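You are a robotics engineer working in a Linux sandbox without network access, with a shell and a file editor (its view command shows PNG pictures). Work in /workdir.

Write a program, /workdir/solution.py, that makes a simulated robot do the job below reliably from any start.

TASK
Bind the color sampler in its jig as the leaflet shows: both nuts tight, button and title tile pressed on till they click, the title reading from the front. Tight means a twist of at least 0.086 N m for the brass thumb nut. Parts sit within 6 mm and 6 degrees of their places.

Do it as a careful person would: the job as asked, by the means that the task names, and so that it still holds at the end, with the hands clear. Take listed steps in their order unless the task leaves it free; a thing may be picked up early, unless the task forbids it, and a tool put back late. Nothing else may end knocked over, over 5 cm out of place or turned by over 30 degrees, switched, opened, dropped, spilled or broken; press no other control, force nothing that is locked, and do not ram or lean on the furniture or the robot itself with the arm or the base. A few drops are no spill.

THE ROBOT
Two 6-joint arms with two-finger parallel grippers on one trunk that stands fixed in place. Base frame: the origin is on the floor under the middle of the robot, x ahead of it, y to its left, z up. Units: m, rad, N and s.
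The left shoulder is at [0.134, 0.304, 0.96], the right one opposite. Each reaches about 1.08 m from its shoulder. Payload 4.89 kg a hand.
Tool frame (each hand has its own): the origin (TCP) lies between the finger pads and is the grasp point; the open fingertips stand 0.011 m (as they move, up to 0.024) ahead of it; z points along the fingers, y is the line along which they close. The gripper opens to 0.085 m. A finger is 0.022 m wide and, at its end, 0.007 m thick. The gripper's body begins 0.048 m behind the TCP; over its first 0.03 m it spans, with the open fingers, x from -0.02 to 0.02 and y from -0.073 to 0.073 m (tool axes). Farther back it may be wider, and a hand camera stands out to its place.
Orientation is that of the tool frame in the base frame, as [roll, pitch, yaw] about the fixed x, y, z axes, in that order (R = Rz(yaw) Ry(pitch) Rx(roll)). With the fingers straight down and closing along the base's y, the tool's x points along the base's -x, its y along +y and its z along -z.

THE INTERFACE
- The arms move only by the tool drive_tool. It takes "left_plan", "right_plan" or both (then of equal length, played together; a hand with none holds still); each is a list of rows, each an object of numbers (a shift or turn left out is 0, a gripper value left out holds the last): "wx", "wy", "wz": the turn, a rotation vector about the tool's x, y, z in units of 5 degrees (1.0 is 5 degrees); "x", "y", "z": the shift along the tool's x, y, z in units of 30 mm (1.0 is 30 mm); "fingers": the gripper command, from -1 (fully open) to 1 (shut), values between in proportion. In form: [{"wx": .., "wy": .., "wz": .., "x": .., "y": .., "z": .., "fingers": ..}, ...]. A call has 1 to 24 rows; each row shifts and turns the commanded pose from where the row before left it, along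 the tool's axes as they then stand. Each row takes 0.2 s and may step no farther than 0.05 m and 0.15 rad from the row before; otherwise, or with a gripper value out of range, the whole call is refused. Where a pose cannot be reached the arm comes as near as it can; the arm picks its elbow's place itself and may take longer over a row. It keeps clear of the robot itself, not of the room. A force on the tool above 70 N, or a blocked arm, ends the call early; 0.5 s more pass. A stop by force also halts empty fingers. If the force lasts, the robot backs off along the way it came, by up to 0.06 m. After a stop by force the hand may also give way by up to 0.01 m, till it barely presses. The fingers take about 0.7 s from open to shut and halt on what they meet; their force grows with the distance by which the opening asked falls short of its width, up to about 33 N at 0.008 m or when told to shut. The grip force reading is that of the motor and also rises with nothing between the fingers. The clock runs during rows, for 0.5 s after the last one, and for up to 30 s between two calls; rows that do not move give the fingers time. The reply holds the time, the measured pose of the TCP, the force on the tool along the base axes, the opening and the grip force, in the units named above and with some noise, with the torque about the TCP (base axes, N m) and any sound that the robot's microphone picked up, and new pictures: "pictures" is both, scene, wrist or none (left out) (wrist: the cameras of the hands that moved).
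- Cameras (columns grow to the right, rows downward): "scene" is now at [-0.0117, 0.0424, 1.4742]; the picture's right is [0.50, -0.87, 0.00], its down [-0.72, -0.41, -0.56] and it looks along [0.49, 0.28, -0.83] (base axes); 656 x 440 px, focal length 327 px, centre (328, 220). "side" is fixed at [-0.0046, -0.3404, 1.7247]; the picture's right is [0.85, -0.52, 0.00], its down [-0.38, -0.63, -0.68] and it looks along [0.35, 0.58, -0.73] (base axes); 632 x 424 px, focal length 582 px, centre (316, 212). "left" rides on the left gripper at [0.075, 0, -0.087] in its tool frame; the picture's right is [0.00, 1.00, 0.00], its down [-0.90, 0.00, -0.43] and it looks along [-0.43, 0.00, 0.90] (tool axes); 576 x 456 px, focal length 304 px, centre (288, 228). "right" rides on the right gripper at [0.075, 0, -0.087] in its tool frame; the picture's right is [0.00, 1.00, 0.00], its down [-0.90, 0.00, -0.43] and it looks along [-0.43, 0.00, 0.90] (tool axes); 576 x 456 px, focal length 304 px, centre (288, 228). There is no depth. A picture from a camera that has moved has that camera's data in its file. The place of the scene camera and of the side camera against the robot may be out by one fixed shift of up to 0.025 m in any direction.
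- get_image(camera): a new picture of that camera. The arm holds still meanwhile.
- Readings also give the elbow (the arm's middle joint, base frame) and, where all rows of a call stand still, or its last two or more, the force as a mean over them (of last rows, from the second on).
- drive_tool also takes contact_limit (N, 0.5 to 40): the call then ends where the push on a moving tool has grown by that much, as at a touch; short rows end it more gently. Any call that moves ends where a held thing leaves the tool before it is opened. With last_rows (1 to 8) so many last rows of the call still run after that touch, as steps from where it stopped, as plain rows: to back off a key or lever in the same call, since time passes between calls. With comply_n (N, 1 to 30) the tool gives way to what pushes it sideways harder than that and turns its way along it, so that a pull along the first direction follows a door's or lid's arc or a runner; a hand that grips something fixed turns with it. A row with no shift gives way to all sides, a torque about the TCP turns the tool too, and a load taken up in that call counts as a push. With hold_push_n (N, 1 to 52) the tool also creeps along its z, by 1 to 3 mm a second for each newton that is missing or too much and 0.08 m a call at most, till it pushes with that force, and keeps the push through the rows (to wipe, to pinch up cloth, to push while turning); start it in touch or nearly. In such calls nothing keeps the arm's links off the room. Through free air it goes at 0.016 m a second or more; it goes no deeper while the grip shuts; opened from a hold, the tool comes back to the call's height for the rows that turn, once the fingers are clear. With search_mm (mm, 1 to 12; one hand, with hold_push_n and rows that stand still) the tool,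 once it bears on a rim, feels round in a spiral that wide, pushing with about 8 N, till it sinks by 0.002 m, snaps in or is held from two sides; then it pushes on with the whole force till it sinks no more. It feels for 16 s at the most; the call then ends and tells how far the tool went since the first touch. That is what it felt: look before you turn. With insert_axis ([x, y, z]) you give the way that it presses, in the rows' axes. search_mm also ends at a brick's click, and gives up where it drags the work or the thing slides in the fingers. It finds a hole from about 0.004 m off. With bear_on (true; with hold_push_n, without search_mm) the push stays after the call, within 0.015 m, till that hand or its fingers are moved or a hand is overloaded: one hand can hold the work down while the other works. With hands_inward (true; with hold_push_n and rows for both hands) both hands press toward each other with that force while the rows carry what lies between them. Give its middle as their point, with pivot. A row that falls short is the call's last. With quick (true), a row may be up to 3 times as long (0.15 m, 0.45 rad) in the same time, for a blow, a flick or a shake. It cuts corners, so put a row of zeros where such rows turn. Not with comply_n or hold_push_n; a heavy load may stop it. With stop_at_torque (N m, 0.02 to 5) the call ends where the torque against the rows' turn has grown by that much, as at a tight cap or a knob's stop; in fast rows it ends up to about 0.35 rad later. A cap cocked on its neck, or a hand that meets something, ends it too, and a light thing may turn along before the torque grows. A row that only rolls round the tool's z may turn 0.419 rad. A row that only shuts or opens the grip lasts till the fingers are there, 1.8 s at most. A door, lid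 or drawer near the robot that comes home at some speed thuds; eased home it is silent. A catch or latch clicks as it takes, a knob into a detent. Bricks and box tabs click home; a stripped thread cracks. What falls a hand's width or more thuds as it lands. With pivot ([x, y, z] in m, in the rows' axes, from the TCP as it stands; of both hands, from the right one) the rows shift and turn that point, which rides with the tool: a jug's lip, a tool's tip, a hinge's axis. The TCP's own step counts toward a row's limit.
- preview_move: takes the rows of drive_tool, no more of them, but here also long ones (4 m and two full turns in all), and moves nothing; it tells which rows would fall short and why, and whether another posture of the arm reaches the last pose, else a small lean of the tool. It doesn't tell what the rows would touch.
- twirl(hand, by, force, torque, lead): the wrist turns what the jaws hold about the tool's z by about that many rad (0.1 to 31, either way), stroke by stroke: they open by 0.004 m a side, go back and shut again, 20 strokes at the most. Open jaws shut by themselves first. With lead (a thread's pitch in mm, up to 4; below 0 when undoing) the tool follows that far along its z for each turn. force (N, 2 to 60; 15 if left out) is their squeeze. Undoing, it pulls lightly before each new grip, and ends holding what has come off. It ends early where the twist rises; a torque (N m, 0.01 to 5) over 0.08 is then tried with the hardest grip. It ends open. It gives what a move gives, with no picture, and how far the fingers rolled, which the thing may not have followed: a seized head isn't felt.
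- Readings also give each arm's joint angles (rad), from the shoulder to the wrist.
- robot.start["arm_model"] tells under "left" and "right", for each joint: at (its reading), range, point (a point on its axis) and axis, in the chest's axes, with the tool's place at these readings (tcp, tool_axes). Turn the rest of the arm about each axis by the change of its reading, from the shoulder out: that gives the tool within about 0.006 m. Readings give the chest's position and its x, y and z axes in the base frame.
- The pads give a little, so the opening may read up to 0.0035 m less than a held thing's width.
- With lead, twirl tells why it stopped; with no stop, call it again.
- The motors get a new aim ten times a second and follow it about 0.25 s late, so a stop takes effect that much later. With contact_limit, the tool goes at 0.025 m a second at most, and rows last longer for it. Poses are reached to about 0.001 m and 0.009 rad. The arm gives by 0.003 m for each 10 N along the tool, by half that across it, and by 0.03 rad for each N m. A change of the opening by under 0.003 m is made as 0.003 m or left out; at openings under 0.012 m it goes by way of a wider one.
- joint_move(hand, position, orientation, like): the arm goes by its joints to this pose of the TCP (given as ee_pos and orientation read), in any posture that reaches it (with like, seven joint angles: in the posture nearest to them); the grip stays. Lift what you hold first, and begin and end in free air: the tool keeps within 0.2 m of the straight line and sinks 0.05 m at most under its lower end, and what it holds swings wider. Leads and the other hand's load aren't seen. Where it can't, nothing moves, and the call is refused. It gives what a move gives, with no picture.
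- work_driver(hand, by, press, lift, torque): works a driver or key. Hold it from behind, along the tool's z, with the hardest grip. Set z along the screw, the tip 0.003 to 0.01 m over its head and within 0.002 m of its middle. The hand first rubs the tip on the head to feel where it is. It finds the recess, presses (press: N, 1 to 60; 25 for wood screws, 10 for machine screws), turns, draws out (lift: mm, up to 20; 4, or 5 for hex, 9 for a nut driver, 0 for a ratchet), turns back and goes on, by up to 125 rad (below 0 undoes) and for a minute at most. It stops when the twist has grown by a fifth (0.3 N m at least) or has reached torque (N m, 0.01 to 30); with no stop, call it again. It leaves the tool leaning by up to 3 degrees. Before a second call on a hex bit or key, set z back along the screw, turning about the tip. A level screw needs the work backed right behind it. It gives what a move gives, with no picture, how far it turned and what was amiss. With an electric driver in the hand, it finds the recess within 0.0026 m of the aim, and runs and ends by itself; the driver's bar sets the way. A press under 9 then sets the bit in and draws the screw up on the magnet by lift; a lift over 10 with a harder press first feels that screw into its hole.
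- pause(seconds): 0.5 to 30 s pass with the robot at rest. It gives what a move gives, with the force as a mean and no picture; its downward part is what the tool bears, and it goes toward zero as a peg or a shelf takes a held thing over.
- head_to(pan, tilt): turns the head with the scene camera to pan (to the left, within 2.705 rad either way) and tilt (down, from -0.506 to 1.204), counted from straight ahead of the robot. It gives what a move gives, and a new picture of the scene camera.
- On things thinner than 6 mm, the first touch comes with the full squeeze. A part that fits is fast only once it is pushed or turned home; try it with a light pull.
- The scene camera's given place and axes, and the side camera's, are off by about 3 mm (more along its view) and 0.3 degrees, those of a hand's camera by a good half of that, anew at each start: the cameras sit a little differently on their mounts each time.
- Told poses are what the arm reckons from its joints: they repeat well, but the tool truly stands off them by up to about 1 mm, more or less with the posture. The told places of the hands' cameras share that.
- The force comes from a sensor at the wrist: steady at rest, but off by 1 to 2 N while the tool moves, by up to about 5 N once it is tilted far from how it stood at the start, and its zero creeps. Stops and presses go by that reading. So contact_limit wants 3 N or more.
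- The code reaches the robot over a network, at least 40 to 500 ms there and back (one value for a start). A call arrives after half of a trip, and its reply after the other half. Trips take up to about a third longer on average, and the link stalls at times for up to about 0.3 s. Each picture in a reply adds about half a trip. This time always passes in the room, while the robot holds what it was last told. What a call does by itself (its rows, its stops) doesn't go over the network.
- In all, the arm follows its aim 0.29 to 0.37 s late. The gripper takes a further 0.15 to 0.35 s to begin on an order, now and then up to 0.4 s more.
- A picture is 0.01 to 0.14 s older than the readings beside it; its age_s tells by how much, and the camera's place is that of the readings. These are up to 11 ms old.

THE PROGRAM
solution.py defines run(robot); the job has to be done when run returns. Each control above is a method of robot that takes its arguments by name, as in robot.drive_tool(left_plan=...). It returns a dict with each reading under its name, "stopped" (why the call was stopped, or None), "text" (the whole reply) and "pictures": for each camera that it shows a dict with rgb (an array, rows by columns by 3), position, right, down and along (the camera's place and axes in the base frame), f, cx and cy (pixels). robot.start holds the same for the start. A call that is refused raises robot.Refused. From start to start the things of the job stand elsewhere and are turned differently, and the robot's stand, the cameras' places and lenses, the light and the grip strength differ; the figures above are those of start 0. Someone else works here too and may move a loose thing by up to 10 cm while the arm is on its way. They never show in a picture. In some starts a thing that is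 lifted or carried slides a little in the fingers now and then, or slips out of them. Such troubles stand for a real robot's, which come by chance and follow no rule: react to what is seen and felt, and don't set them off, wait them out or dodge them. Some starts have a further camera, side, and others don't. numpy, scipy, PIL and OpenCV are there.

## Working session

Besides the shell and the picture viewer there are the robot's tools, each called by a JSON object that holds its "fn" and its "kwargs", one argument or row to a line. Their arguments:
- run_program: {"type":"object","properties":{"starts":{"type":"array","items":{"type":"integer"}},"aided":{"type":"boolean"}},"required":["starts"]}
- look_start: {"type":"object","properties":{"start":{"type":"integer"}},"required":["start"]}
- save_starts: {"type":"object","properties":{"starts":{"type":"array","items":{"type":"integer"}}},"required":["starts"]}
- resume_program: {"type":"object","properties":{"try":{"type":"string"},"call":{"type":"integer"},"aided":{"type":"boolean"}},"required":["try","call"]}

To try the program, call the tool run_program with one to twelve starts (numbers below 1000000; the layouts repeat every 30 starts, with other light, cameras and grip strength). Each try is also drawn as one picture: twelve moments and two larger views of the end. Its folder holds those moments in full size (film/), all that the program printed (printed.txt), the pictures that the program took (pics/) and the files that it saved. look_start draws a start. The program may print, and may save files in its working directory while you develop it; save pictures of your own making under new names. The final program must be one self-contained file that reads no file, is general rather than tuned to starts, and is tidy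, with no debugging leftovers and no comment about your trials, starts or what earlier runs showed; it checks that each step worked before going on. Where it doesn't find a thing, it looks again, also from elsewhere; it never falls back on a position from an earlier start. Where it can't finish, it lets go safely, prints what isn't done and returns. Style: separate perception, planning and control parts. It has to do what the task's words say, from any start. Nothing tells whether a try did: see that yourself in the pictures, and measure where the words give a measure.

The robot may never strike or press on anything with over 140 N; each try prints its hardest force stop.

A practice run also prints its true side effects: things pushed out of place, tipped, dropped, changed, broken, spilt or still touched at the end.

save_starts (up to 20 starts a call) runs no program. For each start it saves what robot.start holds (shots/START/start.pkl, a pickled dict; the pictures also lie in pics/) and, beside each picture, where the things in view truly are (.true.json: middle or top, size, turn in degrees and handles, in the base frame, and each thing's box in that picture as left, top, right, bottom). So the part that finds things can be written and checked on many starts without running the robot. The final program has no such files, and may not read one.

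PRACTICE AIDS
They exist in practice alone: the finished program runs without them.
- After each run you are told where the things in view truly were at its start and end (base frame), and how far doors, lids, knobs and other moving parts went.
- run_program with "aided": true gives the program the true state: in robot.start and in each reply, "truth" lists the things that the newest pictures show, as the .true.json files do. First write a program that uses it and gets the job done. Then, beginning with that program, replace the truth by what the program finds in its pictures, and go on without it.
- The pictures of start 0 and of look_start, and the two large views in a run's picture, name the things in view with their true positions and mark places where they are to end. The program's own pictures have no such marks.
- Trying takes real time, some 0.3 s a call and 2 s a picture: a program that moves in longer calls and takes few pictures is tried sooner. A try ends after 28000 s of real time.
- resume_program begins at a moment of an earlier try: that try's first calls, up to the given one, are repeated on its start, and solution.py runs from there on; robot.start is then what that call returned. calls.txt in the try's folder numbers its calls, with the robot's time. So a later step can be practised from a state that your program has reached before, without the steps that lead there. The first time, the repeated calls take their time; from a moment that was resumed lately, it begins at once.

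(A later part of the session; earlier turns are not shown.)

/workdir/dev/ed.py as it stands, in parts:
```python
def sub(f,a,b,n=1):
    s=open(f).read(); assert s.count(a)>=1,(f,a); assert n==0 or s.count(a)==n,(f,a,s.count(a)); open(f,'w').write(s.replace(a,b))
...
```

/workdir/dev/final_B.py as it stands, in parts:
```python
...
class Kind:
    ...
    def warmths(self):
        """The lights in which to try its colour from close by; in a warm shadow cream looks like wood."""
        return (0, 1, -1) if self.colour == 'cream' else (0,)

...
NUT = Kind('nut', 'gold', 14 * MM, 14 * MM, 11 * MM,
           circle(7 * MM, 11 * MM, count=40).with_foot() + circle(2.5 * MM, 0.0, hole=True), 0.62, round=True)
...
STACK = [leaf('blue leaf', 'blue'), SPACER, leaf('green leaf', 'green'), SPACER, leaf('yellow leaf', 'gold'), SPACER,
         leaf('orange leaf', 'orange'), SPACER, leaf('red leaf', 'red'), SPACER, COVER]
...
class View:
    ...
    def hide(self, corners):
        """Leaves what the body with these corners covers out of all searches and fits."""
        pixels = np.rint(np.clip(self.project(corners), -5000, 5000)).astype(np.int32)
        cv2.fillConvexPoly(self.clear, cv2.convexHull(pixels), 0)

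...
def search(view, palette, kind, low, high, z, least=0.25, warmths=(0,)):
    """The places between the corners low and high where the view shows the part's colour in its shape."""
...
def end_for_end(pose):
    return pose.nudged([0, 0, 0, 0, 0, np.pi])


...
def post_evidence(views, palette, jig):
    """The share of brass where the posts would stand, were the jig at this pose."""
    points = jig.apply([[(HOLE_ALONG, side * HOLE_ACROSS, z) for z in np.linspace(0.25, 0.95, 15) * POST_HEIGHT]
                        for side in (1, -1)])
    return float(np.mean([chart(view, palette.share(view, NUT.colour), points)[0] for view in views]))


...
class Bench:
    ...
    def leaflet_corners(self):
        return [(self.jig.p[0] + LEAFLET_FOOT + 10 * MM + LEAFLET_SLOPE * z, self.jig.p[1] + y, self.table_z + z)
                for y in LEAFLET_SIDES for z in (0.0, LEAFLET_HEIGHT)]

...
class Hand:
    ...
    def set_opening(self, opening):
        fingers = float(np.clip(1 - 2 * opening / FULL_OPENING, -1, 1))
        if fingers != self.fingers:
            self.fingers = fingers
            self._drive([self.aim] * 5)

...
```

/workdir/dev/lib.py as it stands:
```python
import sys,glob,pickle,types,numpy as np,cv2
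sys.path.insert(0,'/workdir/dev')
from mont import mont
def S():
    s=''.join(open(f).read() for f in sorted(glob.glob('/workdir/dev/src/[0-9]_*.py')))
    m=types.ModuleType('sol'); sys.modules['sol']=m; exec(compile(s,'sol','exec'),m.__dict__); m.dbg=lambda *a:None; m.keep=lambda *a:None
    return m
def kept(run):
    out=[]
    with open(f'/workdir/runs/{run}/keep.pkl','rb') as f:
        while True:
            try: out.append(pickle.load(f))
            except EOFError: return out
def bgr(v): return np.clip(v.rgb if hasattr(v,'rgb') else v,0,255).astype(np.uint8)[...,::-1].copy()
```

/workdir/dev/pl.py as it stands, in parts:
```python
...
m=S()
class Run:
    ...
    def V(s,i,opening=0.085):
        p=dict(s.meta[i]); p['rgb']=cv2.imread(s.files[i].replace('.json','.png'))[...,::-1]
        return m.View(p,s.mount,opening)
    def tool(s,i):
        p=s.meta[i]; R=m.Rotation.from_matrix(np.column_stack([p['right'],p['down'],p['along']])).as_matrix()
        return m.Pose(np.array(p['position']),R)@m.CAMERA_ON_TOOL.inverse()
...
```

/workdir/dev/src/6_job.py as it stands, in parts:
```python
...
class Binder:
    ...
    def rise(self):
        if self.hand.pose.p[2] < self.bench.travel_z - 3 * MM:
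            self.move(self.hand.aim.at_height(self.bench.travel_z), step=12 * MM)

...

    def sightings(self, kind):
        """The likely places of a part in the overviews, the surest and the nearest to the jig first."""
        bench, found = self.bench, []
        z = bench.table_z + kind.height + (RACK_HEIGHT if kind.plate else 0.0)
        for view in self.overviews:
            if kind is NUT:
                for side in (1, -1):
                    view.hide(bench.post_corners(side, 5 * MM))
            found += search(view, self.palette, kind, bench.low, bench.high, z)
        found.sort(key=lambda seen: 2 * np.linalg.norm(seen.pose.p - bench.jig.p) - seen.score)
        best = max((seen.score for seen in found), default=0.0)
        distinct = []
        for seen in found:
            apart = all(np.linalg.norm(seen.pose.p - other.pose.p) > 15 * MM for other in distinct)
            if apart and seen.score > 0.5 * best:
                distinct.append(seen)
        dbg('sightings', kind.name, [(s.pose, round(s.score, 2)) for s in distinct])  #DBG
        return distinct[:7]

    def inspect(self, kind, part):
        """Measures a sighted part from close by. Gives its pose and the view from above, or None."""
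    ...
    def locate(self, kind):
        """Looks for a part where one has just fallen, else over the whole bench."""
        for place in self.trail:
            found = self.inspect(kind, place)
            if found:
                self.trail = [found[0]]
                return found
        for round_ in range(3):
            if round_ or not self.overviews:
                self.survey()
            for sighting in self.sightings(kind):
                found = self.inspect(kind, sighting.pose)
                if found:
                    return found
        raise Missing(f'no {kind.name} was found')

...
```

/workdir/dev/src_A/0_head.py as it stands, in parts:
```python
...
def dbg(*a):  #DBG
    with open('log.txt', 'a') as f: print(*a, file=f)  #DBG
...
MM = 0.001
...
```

```bash
cd /workdir/dev; cat ed.py; cat build.py; cat src/dropper.py; cat src/only1.py; cat src/5_hand.py
```

```text
def sub(f,a,b,n=1):
    s=open(f).read(); assert s.count(a)>=1,(f,a); assert n==0 or s.count(a)==n,(f,a,s.count(a)); open(f,'w').write(s.replace(a,b))
M,E,F,P,H,J=['/workdir/dev/src/'+n for n in ('1_model.py','2_see.py','3_find.py','4_plan.py','5_hand.py','6_job.py')]
import sys,glob,os
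os.chdir('/workdir/dev/src')
args=sys.argv[1:]; final='final' in args; args=[a for a in args if a!='final']
parts=sorted(glob.glob('[0-9]_*.py'))
s=''.join(open(f).read() for f in parts+args)
if final: s=''.join(l for l in s.splitlines(True) if '#DBG' not in l)
open('/workdir/solution.py','w').write(s); compile(s,'solution.py','exec'); print(len(s.splitlines()),'lines')


DROP_KINDS = None
def ONLY(b, steps):
    hand = b.hand
    rng = np.random.default_rng(int(abs(hand.pose.p[0]) * 1e5 + hand.robot.start['pictures']['left']['rgb'].mean() * 1e3))
    state = dict(armed=False)
    plain_hover, plain_drive = b.hover, hand._drive
    def hover(goal, along=0.0):
        state['armed'], state['due'] = state.get('due', False), False
        plain_hover(goal, along)
    def drive(poses, **options):
        if not (state['armed'] and len(poses) > 5 and b.load):
            return plain_drive(poses, **options)
        state['armed'] = False
        k = int(rng.integers(max(1, (len(poses) - 3) // 3), min(len(poses) - 1, 21)))
        poses = poses[:k + 3]
        rows = [hand._row(p, q) for p, q in zip([hand.aim] + poses, poses)]
        for row in rows[k - 1:]:
            row['fingers'] = float(np.clip(1 - 2 * (b.load.kind.width + 6 * MM) / FULL_OPENING, -1, 1))
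        hand.aim = poses[-1]
        hand._call(hand.robot.drive_tool, left_plan=rows)
        dbg('DROPPED', b.load.kind.name, poses[min(k, len(poses) - 1)])
        hand.stopped = 'left the tool'
        return False
    b.hover, hand._drive = hover, drive
    def wrapped(name, step):
        def f(tries):
            state['due'] = tries == 0
            step(tries)
        return name, f
    return [wrapped(*s) for s in steps]
def ONLY(b, steps):  #DBG
    def special(tries):  #DBG
        y = b.bench.jig.p[1]; b.survey()  #DBG
        cand = [(max(abs(s.pose.p[0] - 0.45) - (0.0 if k.colour == 'red' else -0.01), 0), k) for k in (STACK[2], STACK[4], STACK[8]) for s in b.sightings(k)[:1]]  #DBG
        b.stack(max(cand, key=lambda c: c[0])[1], 0, 0)  #DBG
    def small(k):  #DBG
        def f(tries):  #DBG
            b.pick(k); b.watch_load(); b.put_back(); b.rise()  #DBG
        return f  #DBG
    return [steps[0], ('special', special), steps[2]]  #DBG


# ======================================================================== control: the arm

class Hand:
    """The left arm, its gripper and its camera. Poses are in the frame of the camera's told places."""

    def __init__(self, robot):
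        self.robot = robot
        self.mount = np.zeros(6)
        self.fingers = -1.0
        self.offset = View(robot.start['pictures']['left']).tool.p - np.array(robot.start['left_ee_pos'])
        self.aim = None
        self.clicked = False
        self._note(robot.start)

    def _note(self, reply):
        """Takes in a reply. The next move starts from the measured place and the commanded attitude."""
        self.time, self.stopped = reply['t'], reply['stopped'] or ''
        self.pose = Pose(np.array(reply['left_ee_pos']) + self.offset,
                         Rotation.from_euler('xyz', reply['left_orientation']).as_matrix())
        self.opening = reply['left_gripper_width']
        heard = [line for line in reply['text'].splitlines() if 'heard' in line]
        self.clicked |= any('snap' in line or 'click' in line for line in heard)
        follows = self.aim is not None and Rotation.from_matrix(self.pose.R @ self.aim.R.T).magnitude() < 0.02
        self.aim = Pose(self.pose.p, self.aim.R if follows else self.pose.R)
        dbg(f"    t{reply['t']:.1f}", self.pose, 'F', reply['left_force'], reply['left_ft_torque'], 'w', self.opening, reply['left_finger_force'], (reply['stopped'] or '')[:200].replace('the force on the tool changed by as much as was asked; the commanded pose now lies on the row\'s line, as far along as the tool got', 'touch'), *[l for l in reply['text'].splitlines() if not l.startswith(('left_','right_','t:','chest','head','truth','left joints','stopped'))])  #DBG

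    def _call(self, control, **arguments):
        try:
            self._note(control(**arguments))
        except self.robot.Refused as refusal:
            self.stopped, self.aim = f'refused: {refusal}', self.pose
            dbg('REFUSED', refusal)  #DBG

    def _row(self, start, end):
        step = start.inverse() @ end
        x, y, z = step.p / (30 * MM)
        wx, wy, wz = Rotation.from_matrix(step.R).as_rotvec() / np.radians(5)
        row = dict(x=x, y=y, z=z, wx=wx, wy=wy, wz=wz, fingers=self.fingers)
        return {key: float(value) for key, value in row.items()}

    @staticmethod
    def _between(start, end, step):
        h0, h1, lean0, lean1 = wound(start), wound(end), start.split()[1], end.split()[1]
        swing = abs(h1 - h0) + np.linalg.norm(lean1 - lean0)
        count = int(np.ceil(max(np.linalg.norm(end.p - start.p) / step, swing / 0.14) - 1e-6))
        return [tool_pose(start.p + (end.p - start.p) * t, h0 + (h1 - h0) * t, lean0 + (lean1 - lean0) * t)
                for t in np.linspace(0, 1, count + 1)[1:]]

    def _drive(self, poses, **options):
        """Sends the poses as rows; tells whether all of them were played."""
        last = self.aim
        for first in range(0, len(poses), 24):
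            batch = poses[first:first + 24]
            rows = [self._row(a, b) for a, b in zip([last] + batch, batch)]
            last = self.aim = batch[-1]
            dbg(f'  drive n{len(rows)}', last, options or '')  #DBG
            self._call(self.robot.drive_tool, left_plan=rows, **options)
            if self.stopped:
                return False
        return True

    def reaches(self, goal):
        """Asks, without moving, whether the arm can get there."""
        poses = self._between(self.aim, goal, 40 * MM)[::-3][::-1]
        rows = [self._row(a, b) for a, b in zip([self.aim] + poses, poses)]
        dbg('  preview', goal, self.robot.preview_move(left_plan=rows)['text'][:150])  #DBG
        return 'fall short' not in self.robot.preview_move(left_plan=rows)['text']

    def move(self, *goals, step=40 * MM, **options):
        """Goes through the goals in straight lines and comes to rest; tells whether it got to the last."""
        for _ in range(3):
            poses, start = [], self.aim
            for goal in goals:
                poses += self._between(start, goal, step)
                start = goal
            if not self._drive(poses + [start] * 3, **options):
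                return False
            if np.linalg.norm(self.pose.p - start.p) < 2.5 * MM:
                return True
            goals = goals[-1:]
        return False

    def sink(self, depth, limit, step=1.5 * MM):
        """Goes straight down until a touch of limit newtons; tells whether the way was free."""
        poses = self._between(self.aim, self.aim.shifted(-UP * max(depth, 0.0)), step)
        return self._drive(poses, contact_limit=limit)

    def settle(self, point, target, tolerance=0.3 * MM):
        """Brings a point of the tool's frame over the target, always from one side, as the joints stick."""
        for gain in (1.0, 0.6, 0.5, 0.5, 0.5):
            miss = (target - self.pose.apply(point)) * [1, 1, 0]
            dbg('   miss', miss * 1e3)  #DBG
            if np.linalg.norm(miss) < tolerance:
                return
            goal = self.aim.shifted(miss * gain)
            if not self._drive([goal.shifted(np.array([2.5, 2.5, 0]) * MM)] * 3 + [goal] * 4):
                return

    def circle(self, radius, push):
        """Circles twice about where it stands while it pushes down."""
        radii = radius * np.minimum(1.0, np.minimum(np.arange(1, 23) / 4, np.arange(21, -1, -1) / 2))
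        angles = np.arange(22) * np.pi / 4.5
        shifts = radii[:, None] * np.column_stack([np.cos(angles), np.sin(angles), np.zeros(22)])
        self._drive([self.aim.shifted(shift) for shift in shifts], hold_push_n=push)

    def scrub(self, stroke, push):
        """Goes to and fro by the stroke about where it stands while it pushes down."""
        shares = np.interp(np.arange(22), [2, 4, 10, 16, 19], [0, 1, -1, 1, 0])
        self._drive([self.aim.shifted(share * stroke) for share in shares], hold_push_n=push)

    def drag(self, shift, push):
        self._drive([self.aim] * 5 + self._between(self.aim, self.aim.shifted(shift), 1.5 * MM), hold_push_n=push)

    def push(self, force):
        self._drive([self.aim] * 8, hold_push_n=force)

    def set_opening(self, opening):
        fingers = float(np.clip(1 - 2 * opening / FULL_OPENING, -1, 1))
        if fingers != self.fingers:
            self.fingers = fingers
            self._drive([self.aim] * 5)

    def twirl(self, torque):
        """Turns a nut on for a while; tells whether the twist rose to the torque."""
        dbg('  twirl')  #DBG
        self._call(self.robot.twirl, hand='left', by=31, lead=THREAD_PITCH_MM, torque=torque)
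        self.fingers = float(1 - 2 * self.opening / FULL_OPENING)
        return 'rose to the torque' in self.stopped

    def look(self, holding=False):
        reply = self.robot.get_image(camera='left')
        keep('view', (reply['pictures']['left'], self.pose.p, self.pose.R, self.opening, self.mount, reply.get('truth')))  #DBG
        self.shots = getattr(self, 'shots', -1) + 1; dbg('  view', self.shots)  #DBG
        return View(reply['pictures']['left'], self.mount, self.opening + (6 * MM if holding else 0.0))
```

```bash
cd /workdir/dev; cat > tb.py <<'EOF'
from pl import *
import os
runs=sorted(d for d in os.listdir('../runs') if d[:3] in ('033','035','036'))[int(sys.argv[1])::2]
for name in runs:
    r=Run(name); b=r.bench
    v0=r.V(0); y=v0.tool.p[1]
    js=m.search(v0,r.pal,m.JIG,(0.3,y-.25),(0.65,y+.25),m.TABLE_Z+.008,0.2)
    views=[r.V(i) for i in range(1,6)]
    over=[r.V(i) for i in (6,7,8)]
    for v in over: v.hide(b.leaflet_corners())
    line=f'{name} jig {js[0].score:.2f}/{js[1].score if len(js)>1 else 0:.2f} post {m.post_evidence(views,r.pal,r.jig):.2f}/{m.post_evidence(views,r.pal,m.end_for_end(r.jig)):.2f}'
    for k in m.STACK[0:9:2]+[m.SPACER,m.NUT,m.BUTTON,m.TILE]:
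        z=b.table_z+k.height+(m.RACK_HEIGHT if k.plate else 0)
        f=[s.score for v in over for s in m.search(v,r.pal,k,b.low,b.high,z,.1)]
        line+=f' {k.name[:3]} {max(f,default=0):.2f}'
    print(line,flush=True)
EOF
(python3 tb.py 0 > /tmp/a0.txt 2>&1 & python3 tb.py 1 > /tmp/a1.txt 2>&1; wait); sort /tmp/a0.txt /tmp/a1.txt
```

```text
033_start151 jig 0.90/0.33 post 0.76/0.01 blu 0.97 gre 0.77 yel 0.75 ora 0.95 red 0.95 spa 0.97 nut 0.93 but 0.98 tit 0.98
033_start155 jig 0.90/0.32 post 0.83/0.01 blu 0.97 gre 0.70 yel 0.39 ora 0.97 red 0.97 spa 0.96 nut 0.89 but 0.92 tit 0.98
033_start156 jig 0.87/0.29 post 0.87/0.01 blu 0.98 gre 0.47 yel 0.90 ora 0.95 red 0.95 spa 0.94 nut 0.84 but 0.96 tit 0.99
033_start157 jig 0.91/0.32 post 0.86/0.01 blu 0.97 gre 1.00 yel 0.66 ora 0.95 red 0.96 spa 0.96 nut 0.87 but 0.94 tit 0.98
033_start160 jig 0.90/0.33 post 0.85/0.01 blu 0.97 gre 0.61 yel 0.70 ora 0.97 red 0.86 spa 0.96 nut 0.91 but 0.97 tit 0.94
033_start162 jig 0.91/0.32 post 0.81/0.01 blu 0.95 gre 0.73 yel 0.66 ora 0.94 red 0.83 spa 0.95 nut 0.92 but 0.92 tit 0.98
033_start164 jig 0.90/0.33 post 0.86/0.01 blu 0.98 gre 0.97 yel 0.91 ora 0.96 red 0.76 spa 0.96 nut 0.86 but 0.86 tit 0.96
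033_start166 jig 0.91/0.31 post 0.79/0.01 blu 0.95 gre 0.80 yel 0.71 ora 0.94 red 0.97 spa 0.94 nut 0.76 but 0.89 tit 0.98
033_start167 jig 0.89/0.30 post 0.73/0.01 blu 0.98 gre 0.34 yel 0.63 ora 0.96 red 0.96 spa 0.93 nut 0.86 but 0.94 tit 0.97
033_start170 jig 0.89/0.30 post 0.91/0.01 blu 0.97 gre 0.83 yel 0.73 ora 0.94 red 0.98 spa 0.96 nut 0.86 but 0.93 tit 0.97
033_start177 jig 0.89/0.31 post 0.76/0.01 blu 0.97 gre 0.94 yel 0.90 ora 0.94 red 0.95 spa 0.95 nut 0.84 but 0.95 tit 0.97
033_start178 jig 0.90/0.31 post 0.89/0.01 blu 0.96 gre 0.76 yel 0.62 ora 0.96 red 0.79 spa 0.97 nut 0.85 but 0.94 tit 0.97
035_start180 jig 0.90/0.30 post 0.75/0.01 blu 0.98 gre 1.00 yel 0.59 ora 0.97 red 0.95 spa 0.96 nut 0.87 but 0.93 tit 0.97
035_start185 jig 0.90/0.32 post 0.72/0.01 blu 0.96 gre 0.70 yel 0.43 ora 0.97 red 0.98 spa 0.96 nut 0.87 but 0.94 tit 0.97
035_start186 jig 0.90/0.32 post 0.80/0.01 blu 0.97 gre 0.42 yel 0.85 ora 0.94 red 0.96 spa 0.96 nut 0.89 but 0.90 tit 0.95
035_start190 jig 0.89/0.32 post 0.80/0.01 blu 0.94 gre 0.62 yel 0.70 ora 0.96 red 0.89 spa 0.96 nut 0.92 but 0.96 tit 0.97
035_start192 jig 0.91/0.32 post 0.87/0.01 blu 0.97 gre 0.71 yel 0.65 ora 0.95 red 0.81 spa 0.95 nut 0.85 but 0.94 tit 0.99
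035_start194 jig 0.90/0.31 post 0.74/0.01 blu 0.97 gre 0.87 yel 0.82 ora 0.96 red 0.78 spa 0.95 nut 0.88 but 0.88 tit 0.98
035_start196 jig 0.90/0.30 post 0.81/0.01 blu 0.95 gre 0.79 yel 0.70 ora 0.95 red 0.97 spa 0.93 nut 0.75 but 0.91 tit 0.98
035_start197 jig 0.87/0.31 post 0.74/0.01 blu 0.97 gre 0.37 yel 0.58 ora 0.95 red 0.96 spa 0.94 nut 0.86 but 0.89 tit 0.96
035_start201 jig 0.89/0.30 post 0.85/0.01 blu 0.97 gre 0.74 yel 0.56 ora 0.97 red 0.97 spa 0.96 nut 0.87 but 0.97 tit 0.98
035_start203 jig 0.91/0.30 post 0.83/0.01 blu 0.98 gre 0.99 yel 0.57 ora 0.96 red 0.96 spa 0.97 nut 0.88 but 0.93 tit 0.99
035_start207 jig 0.89/0.33 post 0.85/0.01 blu 0.97 gre 0.98 yel 0.92 ora 0.96 red 0.96 spa 0.96 nut 0.86 but 0.95 tit 0.97
035_start208 jig 0.89/0.30 post 0.84/0.01 blu 0.95 gre 0.76 yel 0.59 ora 0.97 red 0.79 spa 0.96 nut 0.84 but 0.95 tit 0.97
036_start181 jig 0.90/0.31 post 0.88/0.01 blu 0.97 gre 0.75 yel 0.76 ora 0.94 red 0.97 spa 0.97 nut 0.91 but 0.99 tit 0.99
036_start182 jig 0.91/0.32 post 0.68/0.01 blu 0.97 gre 0.75 yel 0.60 ora 0.94 red 0.97 spa 0.96 nut 0.82 but 0.98 tit 0.99
036_start184 jig 0.90/0.31 post 0.83/0.01 blu 0.98 gre 0.98 yel 0.73 ora 0.96 red 0.97 spa 0.95 nut 0.87 but 0.91 tit 0.99
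036_start187 jig 0.91/0.30 post 0.87/0.01 blu 0.96 gre 1.00 yel 0.67 ora 0.94 red 0.96 spa 0.95 nut 0.87 but 0.95 tit 0.99
036_start189 jig 0.90/0.31 post 0.91/0.01 blu 0.97 gre 0.70 yel 0.84 ora 0.93 red 0.96 spa 0.97 nut 0.91 but 0.88 tit 0.94
036_start199 jig 0.83/0.31 post 0.81/0.01 blu 0.97 gre 0.77 yel 0.71 ora 0.93 red 0.97 spa 0.95 nut 0.87 but 0.85 tit 0.85
036_start200 jig 0.90/0.31 post 0.76/0.01 blu 0.97 gre 0.79 yel 0.74 ora 0.94 red 0.94 spa 0.96 nut 0.89 but 0.89 tit 0.98
036_start202 jig 0.90/0.31 post 0.84/0.01 blu 0.98 gre 0.90 yel 0.94 ora 0.96 red 0.96 spa 0.96 nut 0.92 but 0.96 tit 0.96
036_start204 jig 0.86/0.29 post 0.87/0.01 blu 0.97 gre 0.90 yel 0.54 ora 0.96 red 0.97 spa 0.95 nut 0.89 but 0.88 tit 0.81
036_start205 jig 0.89/0.30 post 0.85/0.01 blu 0.97 gre 0.87 yel 0.91 ora 0.95 red 0.98 spa 0.96 nut 0.86 but 0.94 tit 0.99
036_start206 jig 0.91/0.31 post 0.79/0.01 blu 0.97 gre 0.68 yel 0.74 ora 0.96 red 0.97 spa 0.95 nut 0.92 but 0.94 tit 0.98
036_start209 jig 0.89/0.29 post 0.80/0.01 blu 0.98 gre 0.65 yel 0.67 ora 0.96 red 0.94 spa 0.96 nut 0.79 but 0.89 tit 0.93
```

```bash
cd /workdir/dev; python3 - <<'EOF'
from ed import *
sub(M,'''        """The lights in which to try its colour from close by; in a warm shadow cream looks like wood."""
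        return (0, 1, -1) if self.colour == 'cream' else (0,)''','''        """The lights in which to try its colour: warm cream looks like wood, and cool black like the bench."""
        return (0, 1, -1) if self.colour in ('cream', 'black') else (0,)''')
sub(J,'''    def sightings(self, kind):''','''    def sightings(self, kind, warmths=(0,)):''')
sub(J,'''search(view, self.palette, kind, bench.low, bench.high, z)''','''search(view, self.palette, kind, bench.low, bench.high, z, warmths=warmths)''')
sub(J,'''        """Looks for a part where one has just fallen, else over the whole bench."""''','''        """Looks for a part where one has just fallen, else over the whole bench, at last allowing for odd light."""''')
sub(J,'''            for sighting in self.sightings(kind):
                found = self.inspect(kind, sighting.pose)''','''            for sighting in self.sightings(kind, kind.warmths if round_ == 2 else (0,)):
                found = self.inspect(kind, sighting.pose)''')
EOF
cat > src/spinner.py <<'EOF'


def ONLY(b, steps):
    plain, state = b.tighten, dict(n=0)
    def tighten(side):
        state['n'] += 1
        if state['n'] == 1:
            b.hand.set_opening(NUT.width + 12 * MM); b.rise()
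            dbg('FORCED not tight')
            return False
        r = plain(side)
        dbg('TIGHTEN', side, r)
        return r
    b.tighten = tighten
    return steps
EOF
python3 build.py spinner.py; sed -n 1,84p src/0_head.py; sed -n 1,107p src/4_plan.py
```

```text
1746 lines
"""Binds the colour sampler in its jig with the left arm and its hand camera."""
from copy import copy
from dataclasses import dataclass
from functools import partial
from itertools import product

import cv2
import numpy as np
from scipy.ndimage import gaussian_filter1d
from scipy.spatial.transform import Rotation
import pickle  #DBG
np.set_printoptions(precision=4, suppress=True, linewidth=170)  #DBG
def dbg(*a):  #DBG
    with open('log.txt', 'a') as f: print(*a, file=f)  #DBG
def keep(tag, obj):  #DBG
    with open('keep.pkl', 'ab') as f: pickle.dump((tag, obj), f)  #DBG

MM = 0.001
UP = np.array([0.0, 0.0, 1.0])
FINGERS_DOWN = np.diag([1.0, -1.0, -1.0])


# ======================================================================== geometry

def turn(vector):
    return Rotation.from_rotvec(vector).as_matrix()


def wrap(angle):
    return (angle + np.pi) % (2 * np.pi) - np.pi


@dataclass
class Pose:
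    """A frame: its origin p and its axes as the columns of R."""
    p: np.ndarray
    R: np.ndarray

    @staticmethod
    def level(p, heading):
        return Pose(np.array(p, float), turn(UP * heading))

    def __matmul__(self, other):
        return Pose(self.p + self.R @ other.p, self.R @ other.R)

    def inverse(self):
        return Pose(-self.R.T @ self.p, self.R.T)

    def apply(self, points):
        return np.asarray(points, float) @ self.R.T + self.p

    def shifted(self, shift):
        return Pose(self.p + shift, self.R)

    def at_height(self, z):
        return Pose(np.array([self.p[0], self.p[1], z]), self.R)

    def nudged(self, change):
        """Shifted along and turned about its own axes by the six numbers of change."""
        return self @ Pose(np.asarray(change[:3], float), turn(change[3:6]))

    @property
    def heading(self):
        """The turn about the vertical that is left when the lean is taken out."""
        return self.split()[0]

    @property
    def lean(self):
        return float(np.linalg.norm(self.split()[1]))

    def split(self):
        """The heading, and the level rotation vector that leans the frame off the vertical."""
        axis = self.R[:, 2] * np.sign(self.R[2, 2])
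        hinge = np.cross(UP, axis)
        size = np.linalg.norm(hinge)
        lean = hinge * (np.arctan2(size, axis[2]) / size if size > 1e-9 else 1.0)
        ahead = turn(-lean) @ self.R[:, 0]
        return float(np.arctan2(ahead[1], ahead[0])), lean
    def __repr__(self): return f'<{(self.p*1e3).round(2)} h{np.degrees(self.heading):.2f} lean{np.degrees(self.split()[1][:2]).round(2)}>'  #DBG


def tool_pose(p, heading, lean=(0.0, 0.0, 0.0)):
    """Fingers down, with the camera's side of the hand towards the heading."""
    return Pose(np.array(p, float), turn(lean) @ turn(UP * heading) @ FINGERS_DOWN)


# ======================================================================== planning

def bearing(place):
    """The direction of the arm's plane when the tool stands over this place."""
    dx, dy = place[:2] - ARM_AXIS
    return np.arctan2(dy, dx) + np.arcsin(min(1.0, ARM_OFFSET / np.hypot(dx, dy)))


def forearm_end(pose):
    """The leftmost point of the forearm when the tool is at this pose."""
    wrist = pose.apply([0, 0, -WRIST_BEHIND])
    return Pose.level(wrist, bearing(wrist)).apply(FOREARM_END)


def wound(pose):
    """The pose's heading, counted so that no turn between two such headings meets the wrist's stop."""
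    return bearing(pose.p) + (pose.heading - bearing(pose.p)) % (2 * np.pi)


def wrist_room(pose):
    """How far the pose's heading is from the one at which the wrist meets its stop."""
    return abs(wrap(pose.heading - bearing(pose.p)))


def within_wrist(pose):
    """The pose, turned about the vertical as little as keeps the wrist off its stop."""
    lack = max(0.0, WRIST_MARGIN - wrist_room(pose)) * np.sign(wrap(pose.heading - bearing(pose.p)))
    return Pose(pose.p, turn(UP * lack) @ pose.R)


def survey_pose(x, y):
    """High over the bench, with the camera on the robot's side and tipped to look ahead."""
    return tool_pose([x, y, TABLE_Z + 0.26], np.pi, (0.0, -0.2, 0.0))


def roll_of(part):
    """The angle by which the part rises along its y."""
    return float(np.arcsin(part.R[2, 1]))


def pitch_of(part):
    """The angle by which the part falls along its x."""
    return float(-np.arcsin(part.R[2, 0]))


def leans(part):
    """Tells whether the part leans too far to be carried to the jig as it is."""
    return abs(roll_of(part)) > 0.12 or abs(pitch_of(part)) > MOST_PITCH + 0.15


def finger_ground(near, far):
    """Points under both fingers, between these distances from the tool's axis."""
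    ground = grid((-12.5 * MM, near), (12.6 * MM, far), 1 * MM, 0.0)
    return np.vstack([ground, ground * [1, -1, 1]])


def set_down_pose(held, place):
    """The tool's pose that has a held plate at this place, pitched to level it as far as that is safe."""
    pitch = np.clip(np.arctan2(held.R[0, 2], -held.R[2, 2]), -MOST_PITCH, MOST_PITCH)
    tool = within_wrist(tool_pose(place.p, place.heading + held.heading)).nudged([0, 0, 0, 0, pitch, 0])
    return tool.shifted(place.p - tool.apply(held.p))


def pitched(tips, pitch, opening):
    """The tool's pose with the fingertips at this pose, pitched about them; the camera rises with the pitch."""
    return tips.nudged([0, 0, 0, 0, pitch, 0]).nudged([0, 0, -tip_reach(opening), 0, 0, 0])


@dataclass
class Grip:
    """The tool's pose for taking a part, the part's width between the fingers and their opening on the way down.

    A part can be fitted from a plain grip; any other only serves to lay it down better."""
    pose: Pose
    width: float
    opening: float
    plain: bool = True
    cost: float = 0.0


class Bench:
    """The measured jig, the stack on it, and the places and ways that follow from them."""

    def __init__(self, jig):
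        self.jig = jig
        self.top_leaf_z = jig.p[2]
        self.table_z = jig.p[2] - JIG_HEIGHT
        self.racked_z = self.table_z + RACK_HEIGHT + PLATE
        self.travel_z = self.table_z + 97 * MM
        self.low, self.high = jig.p[:2] + BENCH_LOW, jig.p[:2] + BENCH_HIGH

    def seat(self, kind, level):
        return self.jig.nudged([HOLE_ALONG - kind.hole_along, 0, (level + 1) * PLATE, 0, 0, 0])

    def post_tip(self, side):
        return self.jig.apply([HOLE_ALONG, side * HOLE_ACROSS, POST_HEIGHT])

    def post_corners(self, side, radius):
        return self.post_tip(side) + [(x, y, z) for x in (-radius, radius) for y in (-radius, radius)
                                      for z in (2 * MM, -12 * MM)]

    def leaflet_corners(self):
        return [(self.jig.p[0] + LEAFLET_FOOT + 10 * MM + LEAFLET_SLOPE * z, self.jig.p[1] + y, self.table_z + z)
                for y in LEAFLET_SIDES for z in (0.0, LEAFLET_HEIGHT)]
```

{"fn": "run_program", "kwargs": {
  "starts": [199,13,8]
}}

```text
start 199: the program ran to its end; ended at 1392 s after 587 calls; force stops 0; side effects: none; picture: runs/037_start199/film.png
truly, at the start (base frame, m): blue painted leaf middle [0.453, 0.698, 0.757], turned -89.0 degrees; cream spacer strip middle [0.36, 0.525, 0.755], turned -90.0 degrees; green painted leaf middle [0.35, 0.133, 0.757], turned -79.0 degrees; cream spacer strip middle [0.36, 0.47, 0.755], turned -90.0 degrees; yellow painted leaf middle [0.351, 0.702, 0.757], turned -93.0 degrees; cream spacer strip middle [0.358, 0.417, 0.755], turned -87.0 degrees; orange painted leaf middle [0.456, 0.122, 0.757], turned -89.0 degrees; cream spacer strip middle [0.362, 0.355, 0.755], turned -88.0 degrees; red painted leaf middle [0.545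, 0.7, 0.757], turned -90.0 degrees; cream spacer strip middle [0.36, 0.305, 0.755], turned -90.0 degrees; black front cover middle [0.545, 0.13, 0.758], turned -90.0 degrees; brass thumb nut middle [0.549, 0.518, 0.745], turned -93.0 degrees; brass thumb nut middle [0.468, 0.592, 0.745], turned -85.0 degrees; title tile middle [0.443, 0.28, 0.744], turned -98.0 degrees; teal button middle [0.552, 0.289, 0.745], turned -136.0 degrees; black sample album middle [0.527, -0.153, 1.083], turned -90.0 degrees
truly, at the end (base frame, m): blue painted leaf middle [0.491, 0.415, 0.756], turned -90.0 degrees; cream spacer strip middle [0.49, 0.483, 0.781], turned -91.0 degrees; green painted leaf middle [0.49, 0.415, 0.762], turned -90.0 degrees; cream spacer strip middle [0.49, 0.483, 0.757], turned -90.0 degrees; yellow painted leaf middle [0.49, 0.415, 0.768], turned -90.0 degrees; cream spacer strip middle [0.49, 0.483, 0.769], turned -90.0 degrees; orange painted leaf middle [0.49, 0.415, 0.774], turned -90.0 degrees; cream spacer strip middle [0.491, 0.483, 0.763], turned -90.0 degrees; red painted leaf middle [0.489, 0.415, 0.78], turned -91.0 degrees; cream spacer strip middle [0.49, 0.483, 0.775], turned -90.0 degrees; black front cover middle [0.489, 0.415, 0.787], turned -91.0 degrees; brass thumb nut middle [0.471, 0.483, 0.792], turned 126.0 degrees; brass thumb nut middle [0.509, 0.483, 0.792], turned -115.0 degrees; title tile middle [0.489, 0.415, 0.791], turned -91.0 degrees; teal button middle [0.488, 0.357, 0.792], turned -137.0 degrees; black sample album middle [0.527, -0.153, 1.083], turned -90.0 degrees
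Trying to screw on the first nut: the nut slipped out of the fingers.
The sampler is bound.

start 13: the program ran to its end; ended at 1957 s after 894 calls; force stops 0; side effects: sb back was pushed out of place; picture: runs/037_start13/film.png
truly, at the start (base frame, m): blue painted leaf middle [0.448, 0.608, 0.757], turned -92.0 degrees; cream spacer strip middle [0.36, 0.425, 0.755], turned -90.0 degrees; green painted leaf middle [0.353, 0.007, 0.757], turned -84.0 degrees; cream spacer strip middle [0.356, 0.362, 0.755], turned -87.0 degrees; yellow painted leaf middle [0.33, 0.588, 0.757], turned -84.0 degrees; cream spacer strip middle [0.36, 0.315, 0.755], turned -90.0 degrees; orange painted leaf middle [0.466, 0.02, 0.757], turned -89.0 degrees; cream spacer strip middle [0.358, 0.261, 0.755], turned -85.0 degrees; red painted leaf middle [0.544, 0.587, 0.757], turned -96.0 degrees; cream spacer strip middle [0.36, 0.205, 0.755], turned -90.0 degrees; black front cover middle [0.545, 0.03, 0.758], turned -90.0 degrees; brass thumb nut middle [0.465, 0.471, 0.745], turned 105.0 degrees; brass thumb nut middle [0.575, 0.42, 0.745], turned -70.0 degrees; title tile middle [0.433, 0.146, 0.744], turned -94.0 degrees; teal button middle [0.487, 0.192, 0.745], turned -113.0 degrees; black sample album middle [0.535, -0.373, 1.088], turned -90.0 degrees
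truly, at the end (base frame, m): blue painted leaf middle [0.526, 0.157, 0.753], turned -138.0 degrees; cream spacer strip middle [0.579, 0.2, 0.77], turned -136.0 degrees; green painted leaf middle [0.528, 0.156, 0.759], turned -137.0 degrees; cream spacer strip middle [0.579, 0.201, 0.764], turned -137.0 degrees; yellow painted leaf middle [0.529, 0.155, 0.765], turned -137.0 degrees; cream spacer strip middle [0.578, 0.202, 0.758], turned -137.0 degrees; orange painted leaf middle [0.53, 0.153, 0.77], turned -136.0 degrees; cream spacer strip middle [0.577, 0.202, 0.753], turned -138.0 degrees; red painted leaf middle [0.531, 0.153, 0.776], turned -136.0 degrees; cream spacer strip middle [0.58, 0.199, 0.776], turned -136.0 degrees; black front cover middle [0.532, 0.151, 0.784], turned -136.0 degrees; brass thumb nut middle [0.569, 0.212, 0.795], turned 66.0 degrees; brass thumb nut middle [0.472, 0.382, 0.754], turned -67.0 degrees; title tile middle [0.429, 0.147, 0.744], turned -100.0 degrees; teal button middle [0.487, 0.192, 0.745], turned -113.0 degrees; black sample album middle [0.535, -0.373, 1.088], turned -90.0 degrees
Trying to stack the red leaf: the red leaf slipped out of the fingers.
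Trying to screw on the first nut: the nut slipped out of the fingers.
Trying to screw on the first nut: the nut is not down on the cover.
Trying to screw on the first nut: the nut is not down on the cover.
Trying to screw on the first nut: the nut is not down on the cover.
Trying to screw on the first nut: the nut is not down on the cover.
Trying to screw on the first nut: the nut is not down on the cover.
Trying to screw on the first nut: the nut is not down on the cover.
Trying to screw on the first nut: the nut is not down on the cover.
Not done: screw on the first nut; screw on the second nut; make sure of the first nut; press on the button; press on the title tile

start 8: the program ran to its end; ended at 1426 s after 606 calls; force stops 0; side effects: none; picture: runs/037_start8/film.png
truly, at the start (base frame, m): blue painted leaf middle [0.455, 0.603, 0.757], turned -84.0 degrees; cream spacer strip middle [0.36, 0.425, 0.755], turned -90.0 degrees; green painted leaf middle [0.346, 0.043, 0.757], turned -84.0 degrees; cream spacer strip middle [0.358, 0.378, 0.755], turned -84.0 degrees; yellow painted leaf middle [0.359, 0.619, 0.757], turned -95.0 degrees; cream spacer strip middle [0.366, 0.327, 0.755], turned -87.0 degrees; orange painted leaf middle [0.45, 0.017, 0.757], turned -88.0 degrees; cream spacer strip middle [0.36, 0.255, 0.755], turned -98.0 degrees; red painted leaf middle [0.545, 0.6, 0.757], turned -90.0 degrees; cream spacer strip middle [0.364, 0.198, 0.755], turned -94.0 degrees; black front cover middle [0.552, 0.031, 0.758], turned -89.0 degrees; brass thumb nut middle [0.437, 0.475, 0.745], turned -117.0 degrees; brass thumb nut middle [0.568, 0.478, 0.745], turned -67.0 degrees; title tile middle [0.444, 0.166, 0.744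], turned -75.0 degrees; teal button middle [0.502, 0.181, 0.745], turned -175.0 degrees; black sample album middle [0.527, -0.253, 1.083], turned -90.0 degrees
truly, at the end (base frame, m): blue painted leaf middle [0.49, 0.315, 0.756], turned -90.0 degrees; cream spacer strip middle [0.49, 0.382, 0.775], turned -90.0 degrees; green painted leaf middle [0.49, 0.315, 0.762], turned -90.0 degrees; cream spacer strip middle [0.49, 0.382, 0.769], turned -90.0 degrees; yellow painted leaf middle [0.49, 0.314, 0.768], turned -90.0 degrees; cream spacer strip middle [0.49, 0.383, 0.757], turned -90.0 degrees; orange painted leaf middle [0.49, 0.314, 0.774], turned -90.0 degrees; cream spacer strip middle [0.491, 0.383, 0.763], turned -90.0 degrees; red painted leaf middle [0.491, 0.314, 0.78], turned -90.0 degrees; cream spacer strip middle [0.49, 0.382, 0.781], turned -90.0 degrees; black front cover middle [0.49, 0.315, 0.787], turned -90.0 degrees; brass thumb nut middle [0.471, 0.383, 0.792], turned -160.0 degrees; brass thumb nut middle [0.509, 0.383, 0.792], turned -168.0 degrees; title tile middle [0.49, 0.315, 0.791], turned -90.0 degrees; teal button middle [0.49, 0.257, 0.792], turned -175.0 degrees; black sample album middle [0.527, -0.253, 1.083], turned -90.0 degrees
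Trying to screw on the first nut: the nut slipped out of the fingers.
Trying to press on the title tile: the title tile is no longer where it was.
The sampler is bound.
```

```bash
cd /workdir/runs; for s in 13 199 8; do echo "== $s"; ls -la --time-style=full-iso 037_start$s | awk '{print $7,$9}' | tr '\n' ';'; echo; awk '/FORCED/{f=1} f{print; n++} n>46{exit}' 037_start$s/log.txt | grep -v "view\|miss " | cut -c1-210 | tail -28; done; uptime
```

```text
== 13
 ;09:38:10.168399559 .;08:47:43.476254864 ..;00:00:00.000000000 calls.txt;09:38:10.100399556 film;00:00:00.000000000 film.png;09:36:25.460394553 keep.pkl;09:36:36.777118817 log.txt;09:36:25.452101362 pics;09:36:36.777118817 printed.txt;08:47:43.479616350 solution.py;
  drive n14 <[472.1  390.73 814.27] h89.96 lean[-18.     0.01]> {'contact_limit': 4}
    t954.6 <[471.4  390.23 815.09] h90.24 lean[-17.99  -0.44]> F [-0.4, -0.5, 0.2] [0.06, -0.05, 0.03] w 0.0256 0.0 
  drive n5 <[471.4  390.23 815.09] h89.96 lean[-18.     0.01]> 
    t957.0 <[471.4  390.23 815.09] h90.24 lean[-17.99  -0.44]> F [-0.3, -0.8, 0.6] [0.11, -0.04, 0.03] w 0.0176 0.0 
  drive n5 <[471.4  390.23 815.09] h89.96 lean[-18.     0.01]> 
    t959.4 <[471.4  390.23 815.09] h90.24 lean[-17.99  -0.44]> F [-0.3, -0.8, 0.5] [0.11, -0.03, 0.02] w 0.0136 0.1 
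  drive n5 <[471.4  390.23 815.09] h89.96 lean[-18.     0.01]> 
    t961.9 <[471.4  390.23 815.09] h90.23 lean[-17.99  -0.38]> F [-0.4, -0.5, 0.7] [0.08, -0.04, 0.04] w 0.0132 25.5 
  drive n5 <[471.4  390.23 815.09] h89.96 lean[-18.     0.01]> 
    t964.0 <[471.4  390.23 815.09] h90.23 lean[-17.99  -0.38]> F [-0.4, -0.4, 0.5] [0.07, -0.04, 0.04] w 0.0132 42.4 
  drive n7 <[471.4  390.23 830.09] h89.96 lean[-18.     0.01]> {'contact_limit': 8}
    t966.4 <[471.7  390.53 829.99] h90.26 lean[-17.87  -0.56]> F [-0.1, 0.0, -2.4] [0.11, 0.03, 0.0] w 0.0132 42.7 
  drive n4 <[471.7  390.53 837.21] h89.96 lean[-18.     0.01]> 
    t968.3 <[471.6  390.43 836.89] h90.26 lean[-17.87  -0.56]> F [0.1, -0.4, -2.4] [0.17, 0.07, 0.0] w 0.0132 43.0 
  drive n18 <[518.61 147.94 837.21] h55.00 lean[ 45.05 -31.55]> 
    t972.3 <[519.2  147.33 838.49] h55.49 lean[ 45.29 -31.73]> F [-0.1, 0.2, 2.7] [-0.25, 0.19, 0.07] w 0.0 12.2 stopped in row 16 (left hand): the held thing left the tool; the commanded pose is now the measur
SETBACK screw on the first nut the nut slipped out of the fingers t 972.3
  drive n5 <[519.2  147.33 838.49] h55.00 lean[ 45.05 -31.55]> 
    t974.8 <[519.2  147.33 838.49] h55.48 lean[ 45.24 -31.79]> F [-0.2, 0.2, 2.8] [-0.28, 0.2, 0.05] w 0.02 0.1 
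  drive n4 <[519.2  147.33 840.  ] h55.00 lean[ 45.05 -31.55]> 
    t976.8 <[519.2  147.33 840.29] h55.48 lean[ 45.15 -31.73]> F [0.1, 0.2, 2.6] [-0.25, 0.19, 0.06] w 0.02 0.2 
===== screw on the first nut 1
  drive n15 <[471.46 322.86 837.21] h89.96 lean[ 0. -0.]> 
    t980.9 <[470.6  321.73 836.59] h90.24 lean[ 0.17 -0.72]> F [-0.1, -0.2, 0.9] [0.03, -0.02, 0.01] w 0.02 0.0 
  drive n5 <[470.6  321.73 836.59] h89.96 lean[ 0. -0.]> 
    t984.0 <[470.6  321.63 836.79] h90.18 lean[ 0.   -0.49]> F [0.1, 0.2, 0.3] [-0.01, 0.01, 0.03] w 0.0852 0.1 
  drive n6 <[471.5  382.86 837.21] h89.96 lean[ 0. -0.]> 
    t987.0 <[470.9  383.53 836.69] h90.18 lean[ 0.12 -0.49]> F [-0.3, -0.6, 0.6] [0.08, -0.06, 0.03] w 0.0852 0.1 
== 199
 ;09:36:25.312394546 .;08:47:43.476254864 ..;00:00:00.000000000 calls.txt;09:36:25.252394543 film;00:00:00.000000000 film.png;09:35:01.640390546 keep.pkl;09:35:08.504390874 log.txt;09:35:01.635302235 pics;09:35:08.504390874 printed.txt;08:47:42.440528872 solution.py;
  drive n14 <[470.05 490.34 814.45] h90.02 lean[-18.    -0.01]> {'contact_limit': 4}
    t749.0 <[470.55 490.64 814.75] h90.30 lean[-18.22  -0.13]> F [0.9, -0.3, -0.1] [0.01, 0.17, 0.0] w 0.0264 0.0 
  drive n5 <[470.55 490.64 814.75] h90.02 lean[-18.    -0.01]> 
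    t751.1 <[470.55 490.64 814.75] h90.19 lean[-18.11  -0.09]> F [0.6, -0.3, -0.2] [0.01, 0.13, 0.01] w 0.0185 0.0 
  drive n5 <[470.55 490.64 814.75] h90.02 lean[-18.    -0.01]> 
    t753.2 <[470.55 490.64 814.85] h90.30 lean[-18.11  -0.13]> F [0.3, -0.2, -0.1] [0.02, 0.13, 0.01] w 0.0137 0.4 
  drive n5 <[470.55 490.64 814.85] h90.02 lean[-18.    -0.01]> 
    t755.3 <[470.55 490.64 814.85] h90.19 lean[-18.11  -0.09]> F [0.7, -0.2, -0.1] [0.03, 0.16, 0.0] w 0.0132 23.9 
  drive n5 <[470.55 490.64 814.85] h90.02 lean[-18.    -0.01]> 
    t757.1 <[470.55 490.64 814.85] h90.19 lean[-18.11  -0.09]> F [0.8, -0.4, -0.2] [0.05, 0.17, -0.01] w 0.0132 23.7 
  drive n7 <[470.55 490.64 829.85] h90.02 lean[-18.    -0.01]> {'contact_limit': 8}
    t759.2 <[470.45 490.44 830.35] h90.29 lean[-18.05  -0.07]> F [0.5, -0.5, -2.3] [0.1, 0.14, -0.01] w 0.0132 24.2 
  drive n4 <[470.45 490.44 837.16] h90.02 lean[-18.    -0.01]> 
    t760.7 <[470.35 490.34 837.15] h90.29 lean[-18.05  -0.07]> F [0.7, -0.1, -2.6] [0.05, 0.15, -0.02] w 0.0132 23.4 
  drive n18 <[487.47 248.19 837.16] h55.00 lean[ 45.05 -31.55]> 
    t762.3 <[475.45 421.44 837.35] h80.25 lean[ 0.25 -9.09]> F [0.2, 0.2, 0.0] [-0.05, 0.03, 0.0] w 0.0 21.5 stopped in row 6 (left hand): the held thing left the tool; the commanded pose is now the measured on
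SETBACK screw on the first nut the nut slipped out of the fingers t 762.3
  drive n5 <[475.45 421.44 837.35] h80.25 lean[ 0.25 -9.09]> 
    t764.6 <[475.35 421.04 837.35] h80.25 lean[ 0.19 -9.08]> F [0.4, 0.2, 0.1] [-0.06, 0.05, 0.0] w 0.0199 0.2 
  drive n4 <[475.35 421.04 840.  ] h80.25 lean[ 0.25 -9.09]> 
    t766.2 <[475.15 421.04 839.75] h80.25 lean[ 0.19 -9.08]> F [0.3, -0.2, -0.4] [-0.01, 0.04, 0.0] w 0.0199 0.1 
===== screw on the first nut 1
  drive n6 <[470.3  423.09 837.16] h90.02 lean[ 0. -0.]> 
    t768.1 <[470.25 423.24 837.35] h89.90 lean[0.   0.09]> F [0.2, -0.5, 0.0] [0.04, 0.05, -0.01] w 0.0199 0.1 
  drive n5 <[470.25 423.24 837.35] h90.02 lean[ 0. -0.]> 
    t770.6 <[470.25 423.24 837.35] h89.90 lean[0.   0.09]> F [0.2, -0.6, 0.1] [0.05, 0.05, -0.01] w 0.0852 0.1 
  drive n5 <[470.28 483.09 837.16] h90.02 lean[ 0. -0.]> 
    t772.5 <[470.25 483.14 837.55] h89.90 lean[0.   0.09]> F [0.4, -0.5, -0.3] [0.06, 0.06, 0.0] w 0.0852 0.1 
== 8
 ;09:36:27.120394632 .;08:47:43.476254864 ..;00:00:00.000000000 calls.txt;09:36:27.068394630 film;00:00:00.000000000 film.png;09:35:02.904390606 keep.pkl;09:35:09.392944755 log.txt;09:35:02.900031910 pics;09:35:09.392944755 printed.txt;08:47:43.045465033 solution.py;
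  drive n13 <[470.73 390.98 813.9 ] h89.77 lean[-18.     0.07]> {'contact_limit': 4}
    t737.2 <[471.13 391.48 814.24] h89.39 lean[-17.82   0.16]> F [-0.5, 0.9, 0.8] [-0.06, -0.07, 0.02] w 0.0256 0.1 
  drive n5 <[471.13 391.48 814.24] h89.77 lean[-18.     0.07]> 
    t739.4 <[471.13 391.48 814.24] h89.39 lean[-17.82   0.16]> F [-0.3, 0.7, 0.8] [-0.04, -0.06, 0.01] w 0.0176 0.2 
  drive n5 <[471.13 391.48 814.24] h89.77 lean[-18.     0.07]> 
    t741.5 <[471.13 391.48 814.24] h89.39 lean[-17.82   0.16]> F [-0.6, 0.6, 0.6] [-0.04, -0.09, 0.03] w 0.0136 0.0 
  drive n5 <[471.13 391.48 814.24] h89.77 lean[-18.     0.07]> 
    t743.7 <[471.13 391.48 814.24] h89.39 lean[-17.82   0.16]> F [-0.2, 0.7, 1.0] [-0.04, -0.04, 0.01] w 0.0132 20.1 
  drive n5 <[471.13 391.48 814.24] h89.77 lean[-18.     0.07]> 
    t745.5 <[471.13 391.48 814.24] h89.39 lean[-17.82   0.16]> F [-0.4, 0.8, 1.1] [-0.04, -0.08, 0.01] w 0.0132 19.8 
  drive n7 <[471.13 391.48 829.24] h89.77 lean[-18.     0.07]> {'contact_limit': 8}
    t747.6 <[471.13 391.28 829.04] h89.44 lean[-18.1    0.49]> F [-0.5, 0.7, -1.5] [0.05, -0.06, 0.0] w 0.0132 19.6 
  drive n4 <[471.13 391.28 836.85] h89.77 lean[-18.     0.07]> 
    t749.2 <[471.13 391.18 836.74] h89.44 lean[-18.1    0.49]> F [-0.4, 0.9, -1.4] [0.03, -0.05, 0.0] w 0.0132 19.7 
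  drive n18 <[538.01 158.46 836.85] h55.00 lean[ 45.05 -31.55]> 
    t751.1 <[490.83 320.28 837.14] h78.89 lean[ 1.2  -9.43]> F [0.3, 0.3, 0.0] [-0.04, 0.06, 0.02] w 0.0 20.2 stopped in row 6 (left hand): the held thing left the tool; the commanded pose is now the measured o
SETBACK screw on the first nut the nut slipped out of the fingers t 751.1
  drive n5 <[490.83 320.28 837.14] h78.89 lean[ 1.2  -9.43]> 
    t753.3 <[490.73 320.48 837.14] h78.89 lean[ 1.19 -9.48]> F [0.4, 0.4, 0.1] [-0.07, 0.08, 0.01] w 0.02 0.1 
  drive n4 <[490.73 320.48 840.  ] h78.89 lean[ 1.2  -9.43]> 
    t754.9 <[490.83 320.58 840.24] h78.89 lean[ 1.19 -9.48]> F [0.3, 0.1, 0.0] [-0.01, 0.04, 0.02] w 0.02 0.0 
===== screw on the first nut 1
  drive n6 <[470.88 323.44 836.85] h89.77 lean[ 0. -0.]> 
    t756.8 <[471.03 323.08 836.54] h89.78 lean[0.12 0.21]> F [0.3, 0.5, 0.5] [-0.04, 0.04, 0.02] w 0.02 0.0 
  drive n5 <[471.03 323.08 836.54] h89.77 lean[ 0. -0.]> 
    t759.4 <[471.03 323.18 836.54] h89.78 lean[0.12 0.21]> F [0.4, 0.3, 0.4] [0.0, 0.06, 0.01] w 0.0848 0.0 
  drive n6 <[471.12 383.44 836.85] h89.77 lean[ 0. -0.]> 
    t761.5 <[471.13 383.38 836.64] h89.78 lean[0.12 0.21]> F [0.5, 0.2, -0.1] [-0.01, 0.06, 0.02] w 0.0848 0.0 
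 09:38:39 up 20:44,  0 users,  load average: 0.00, 0.00, 0.04
```

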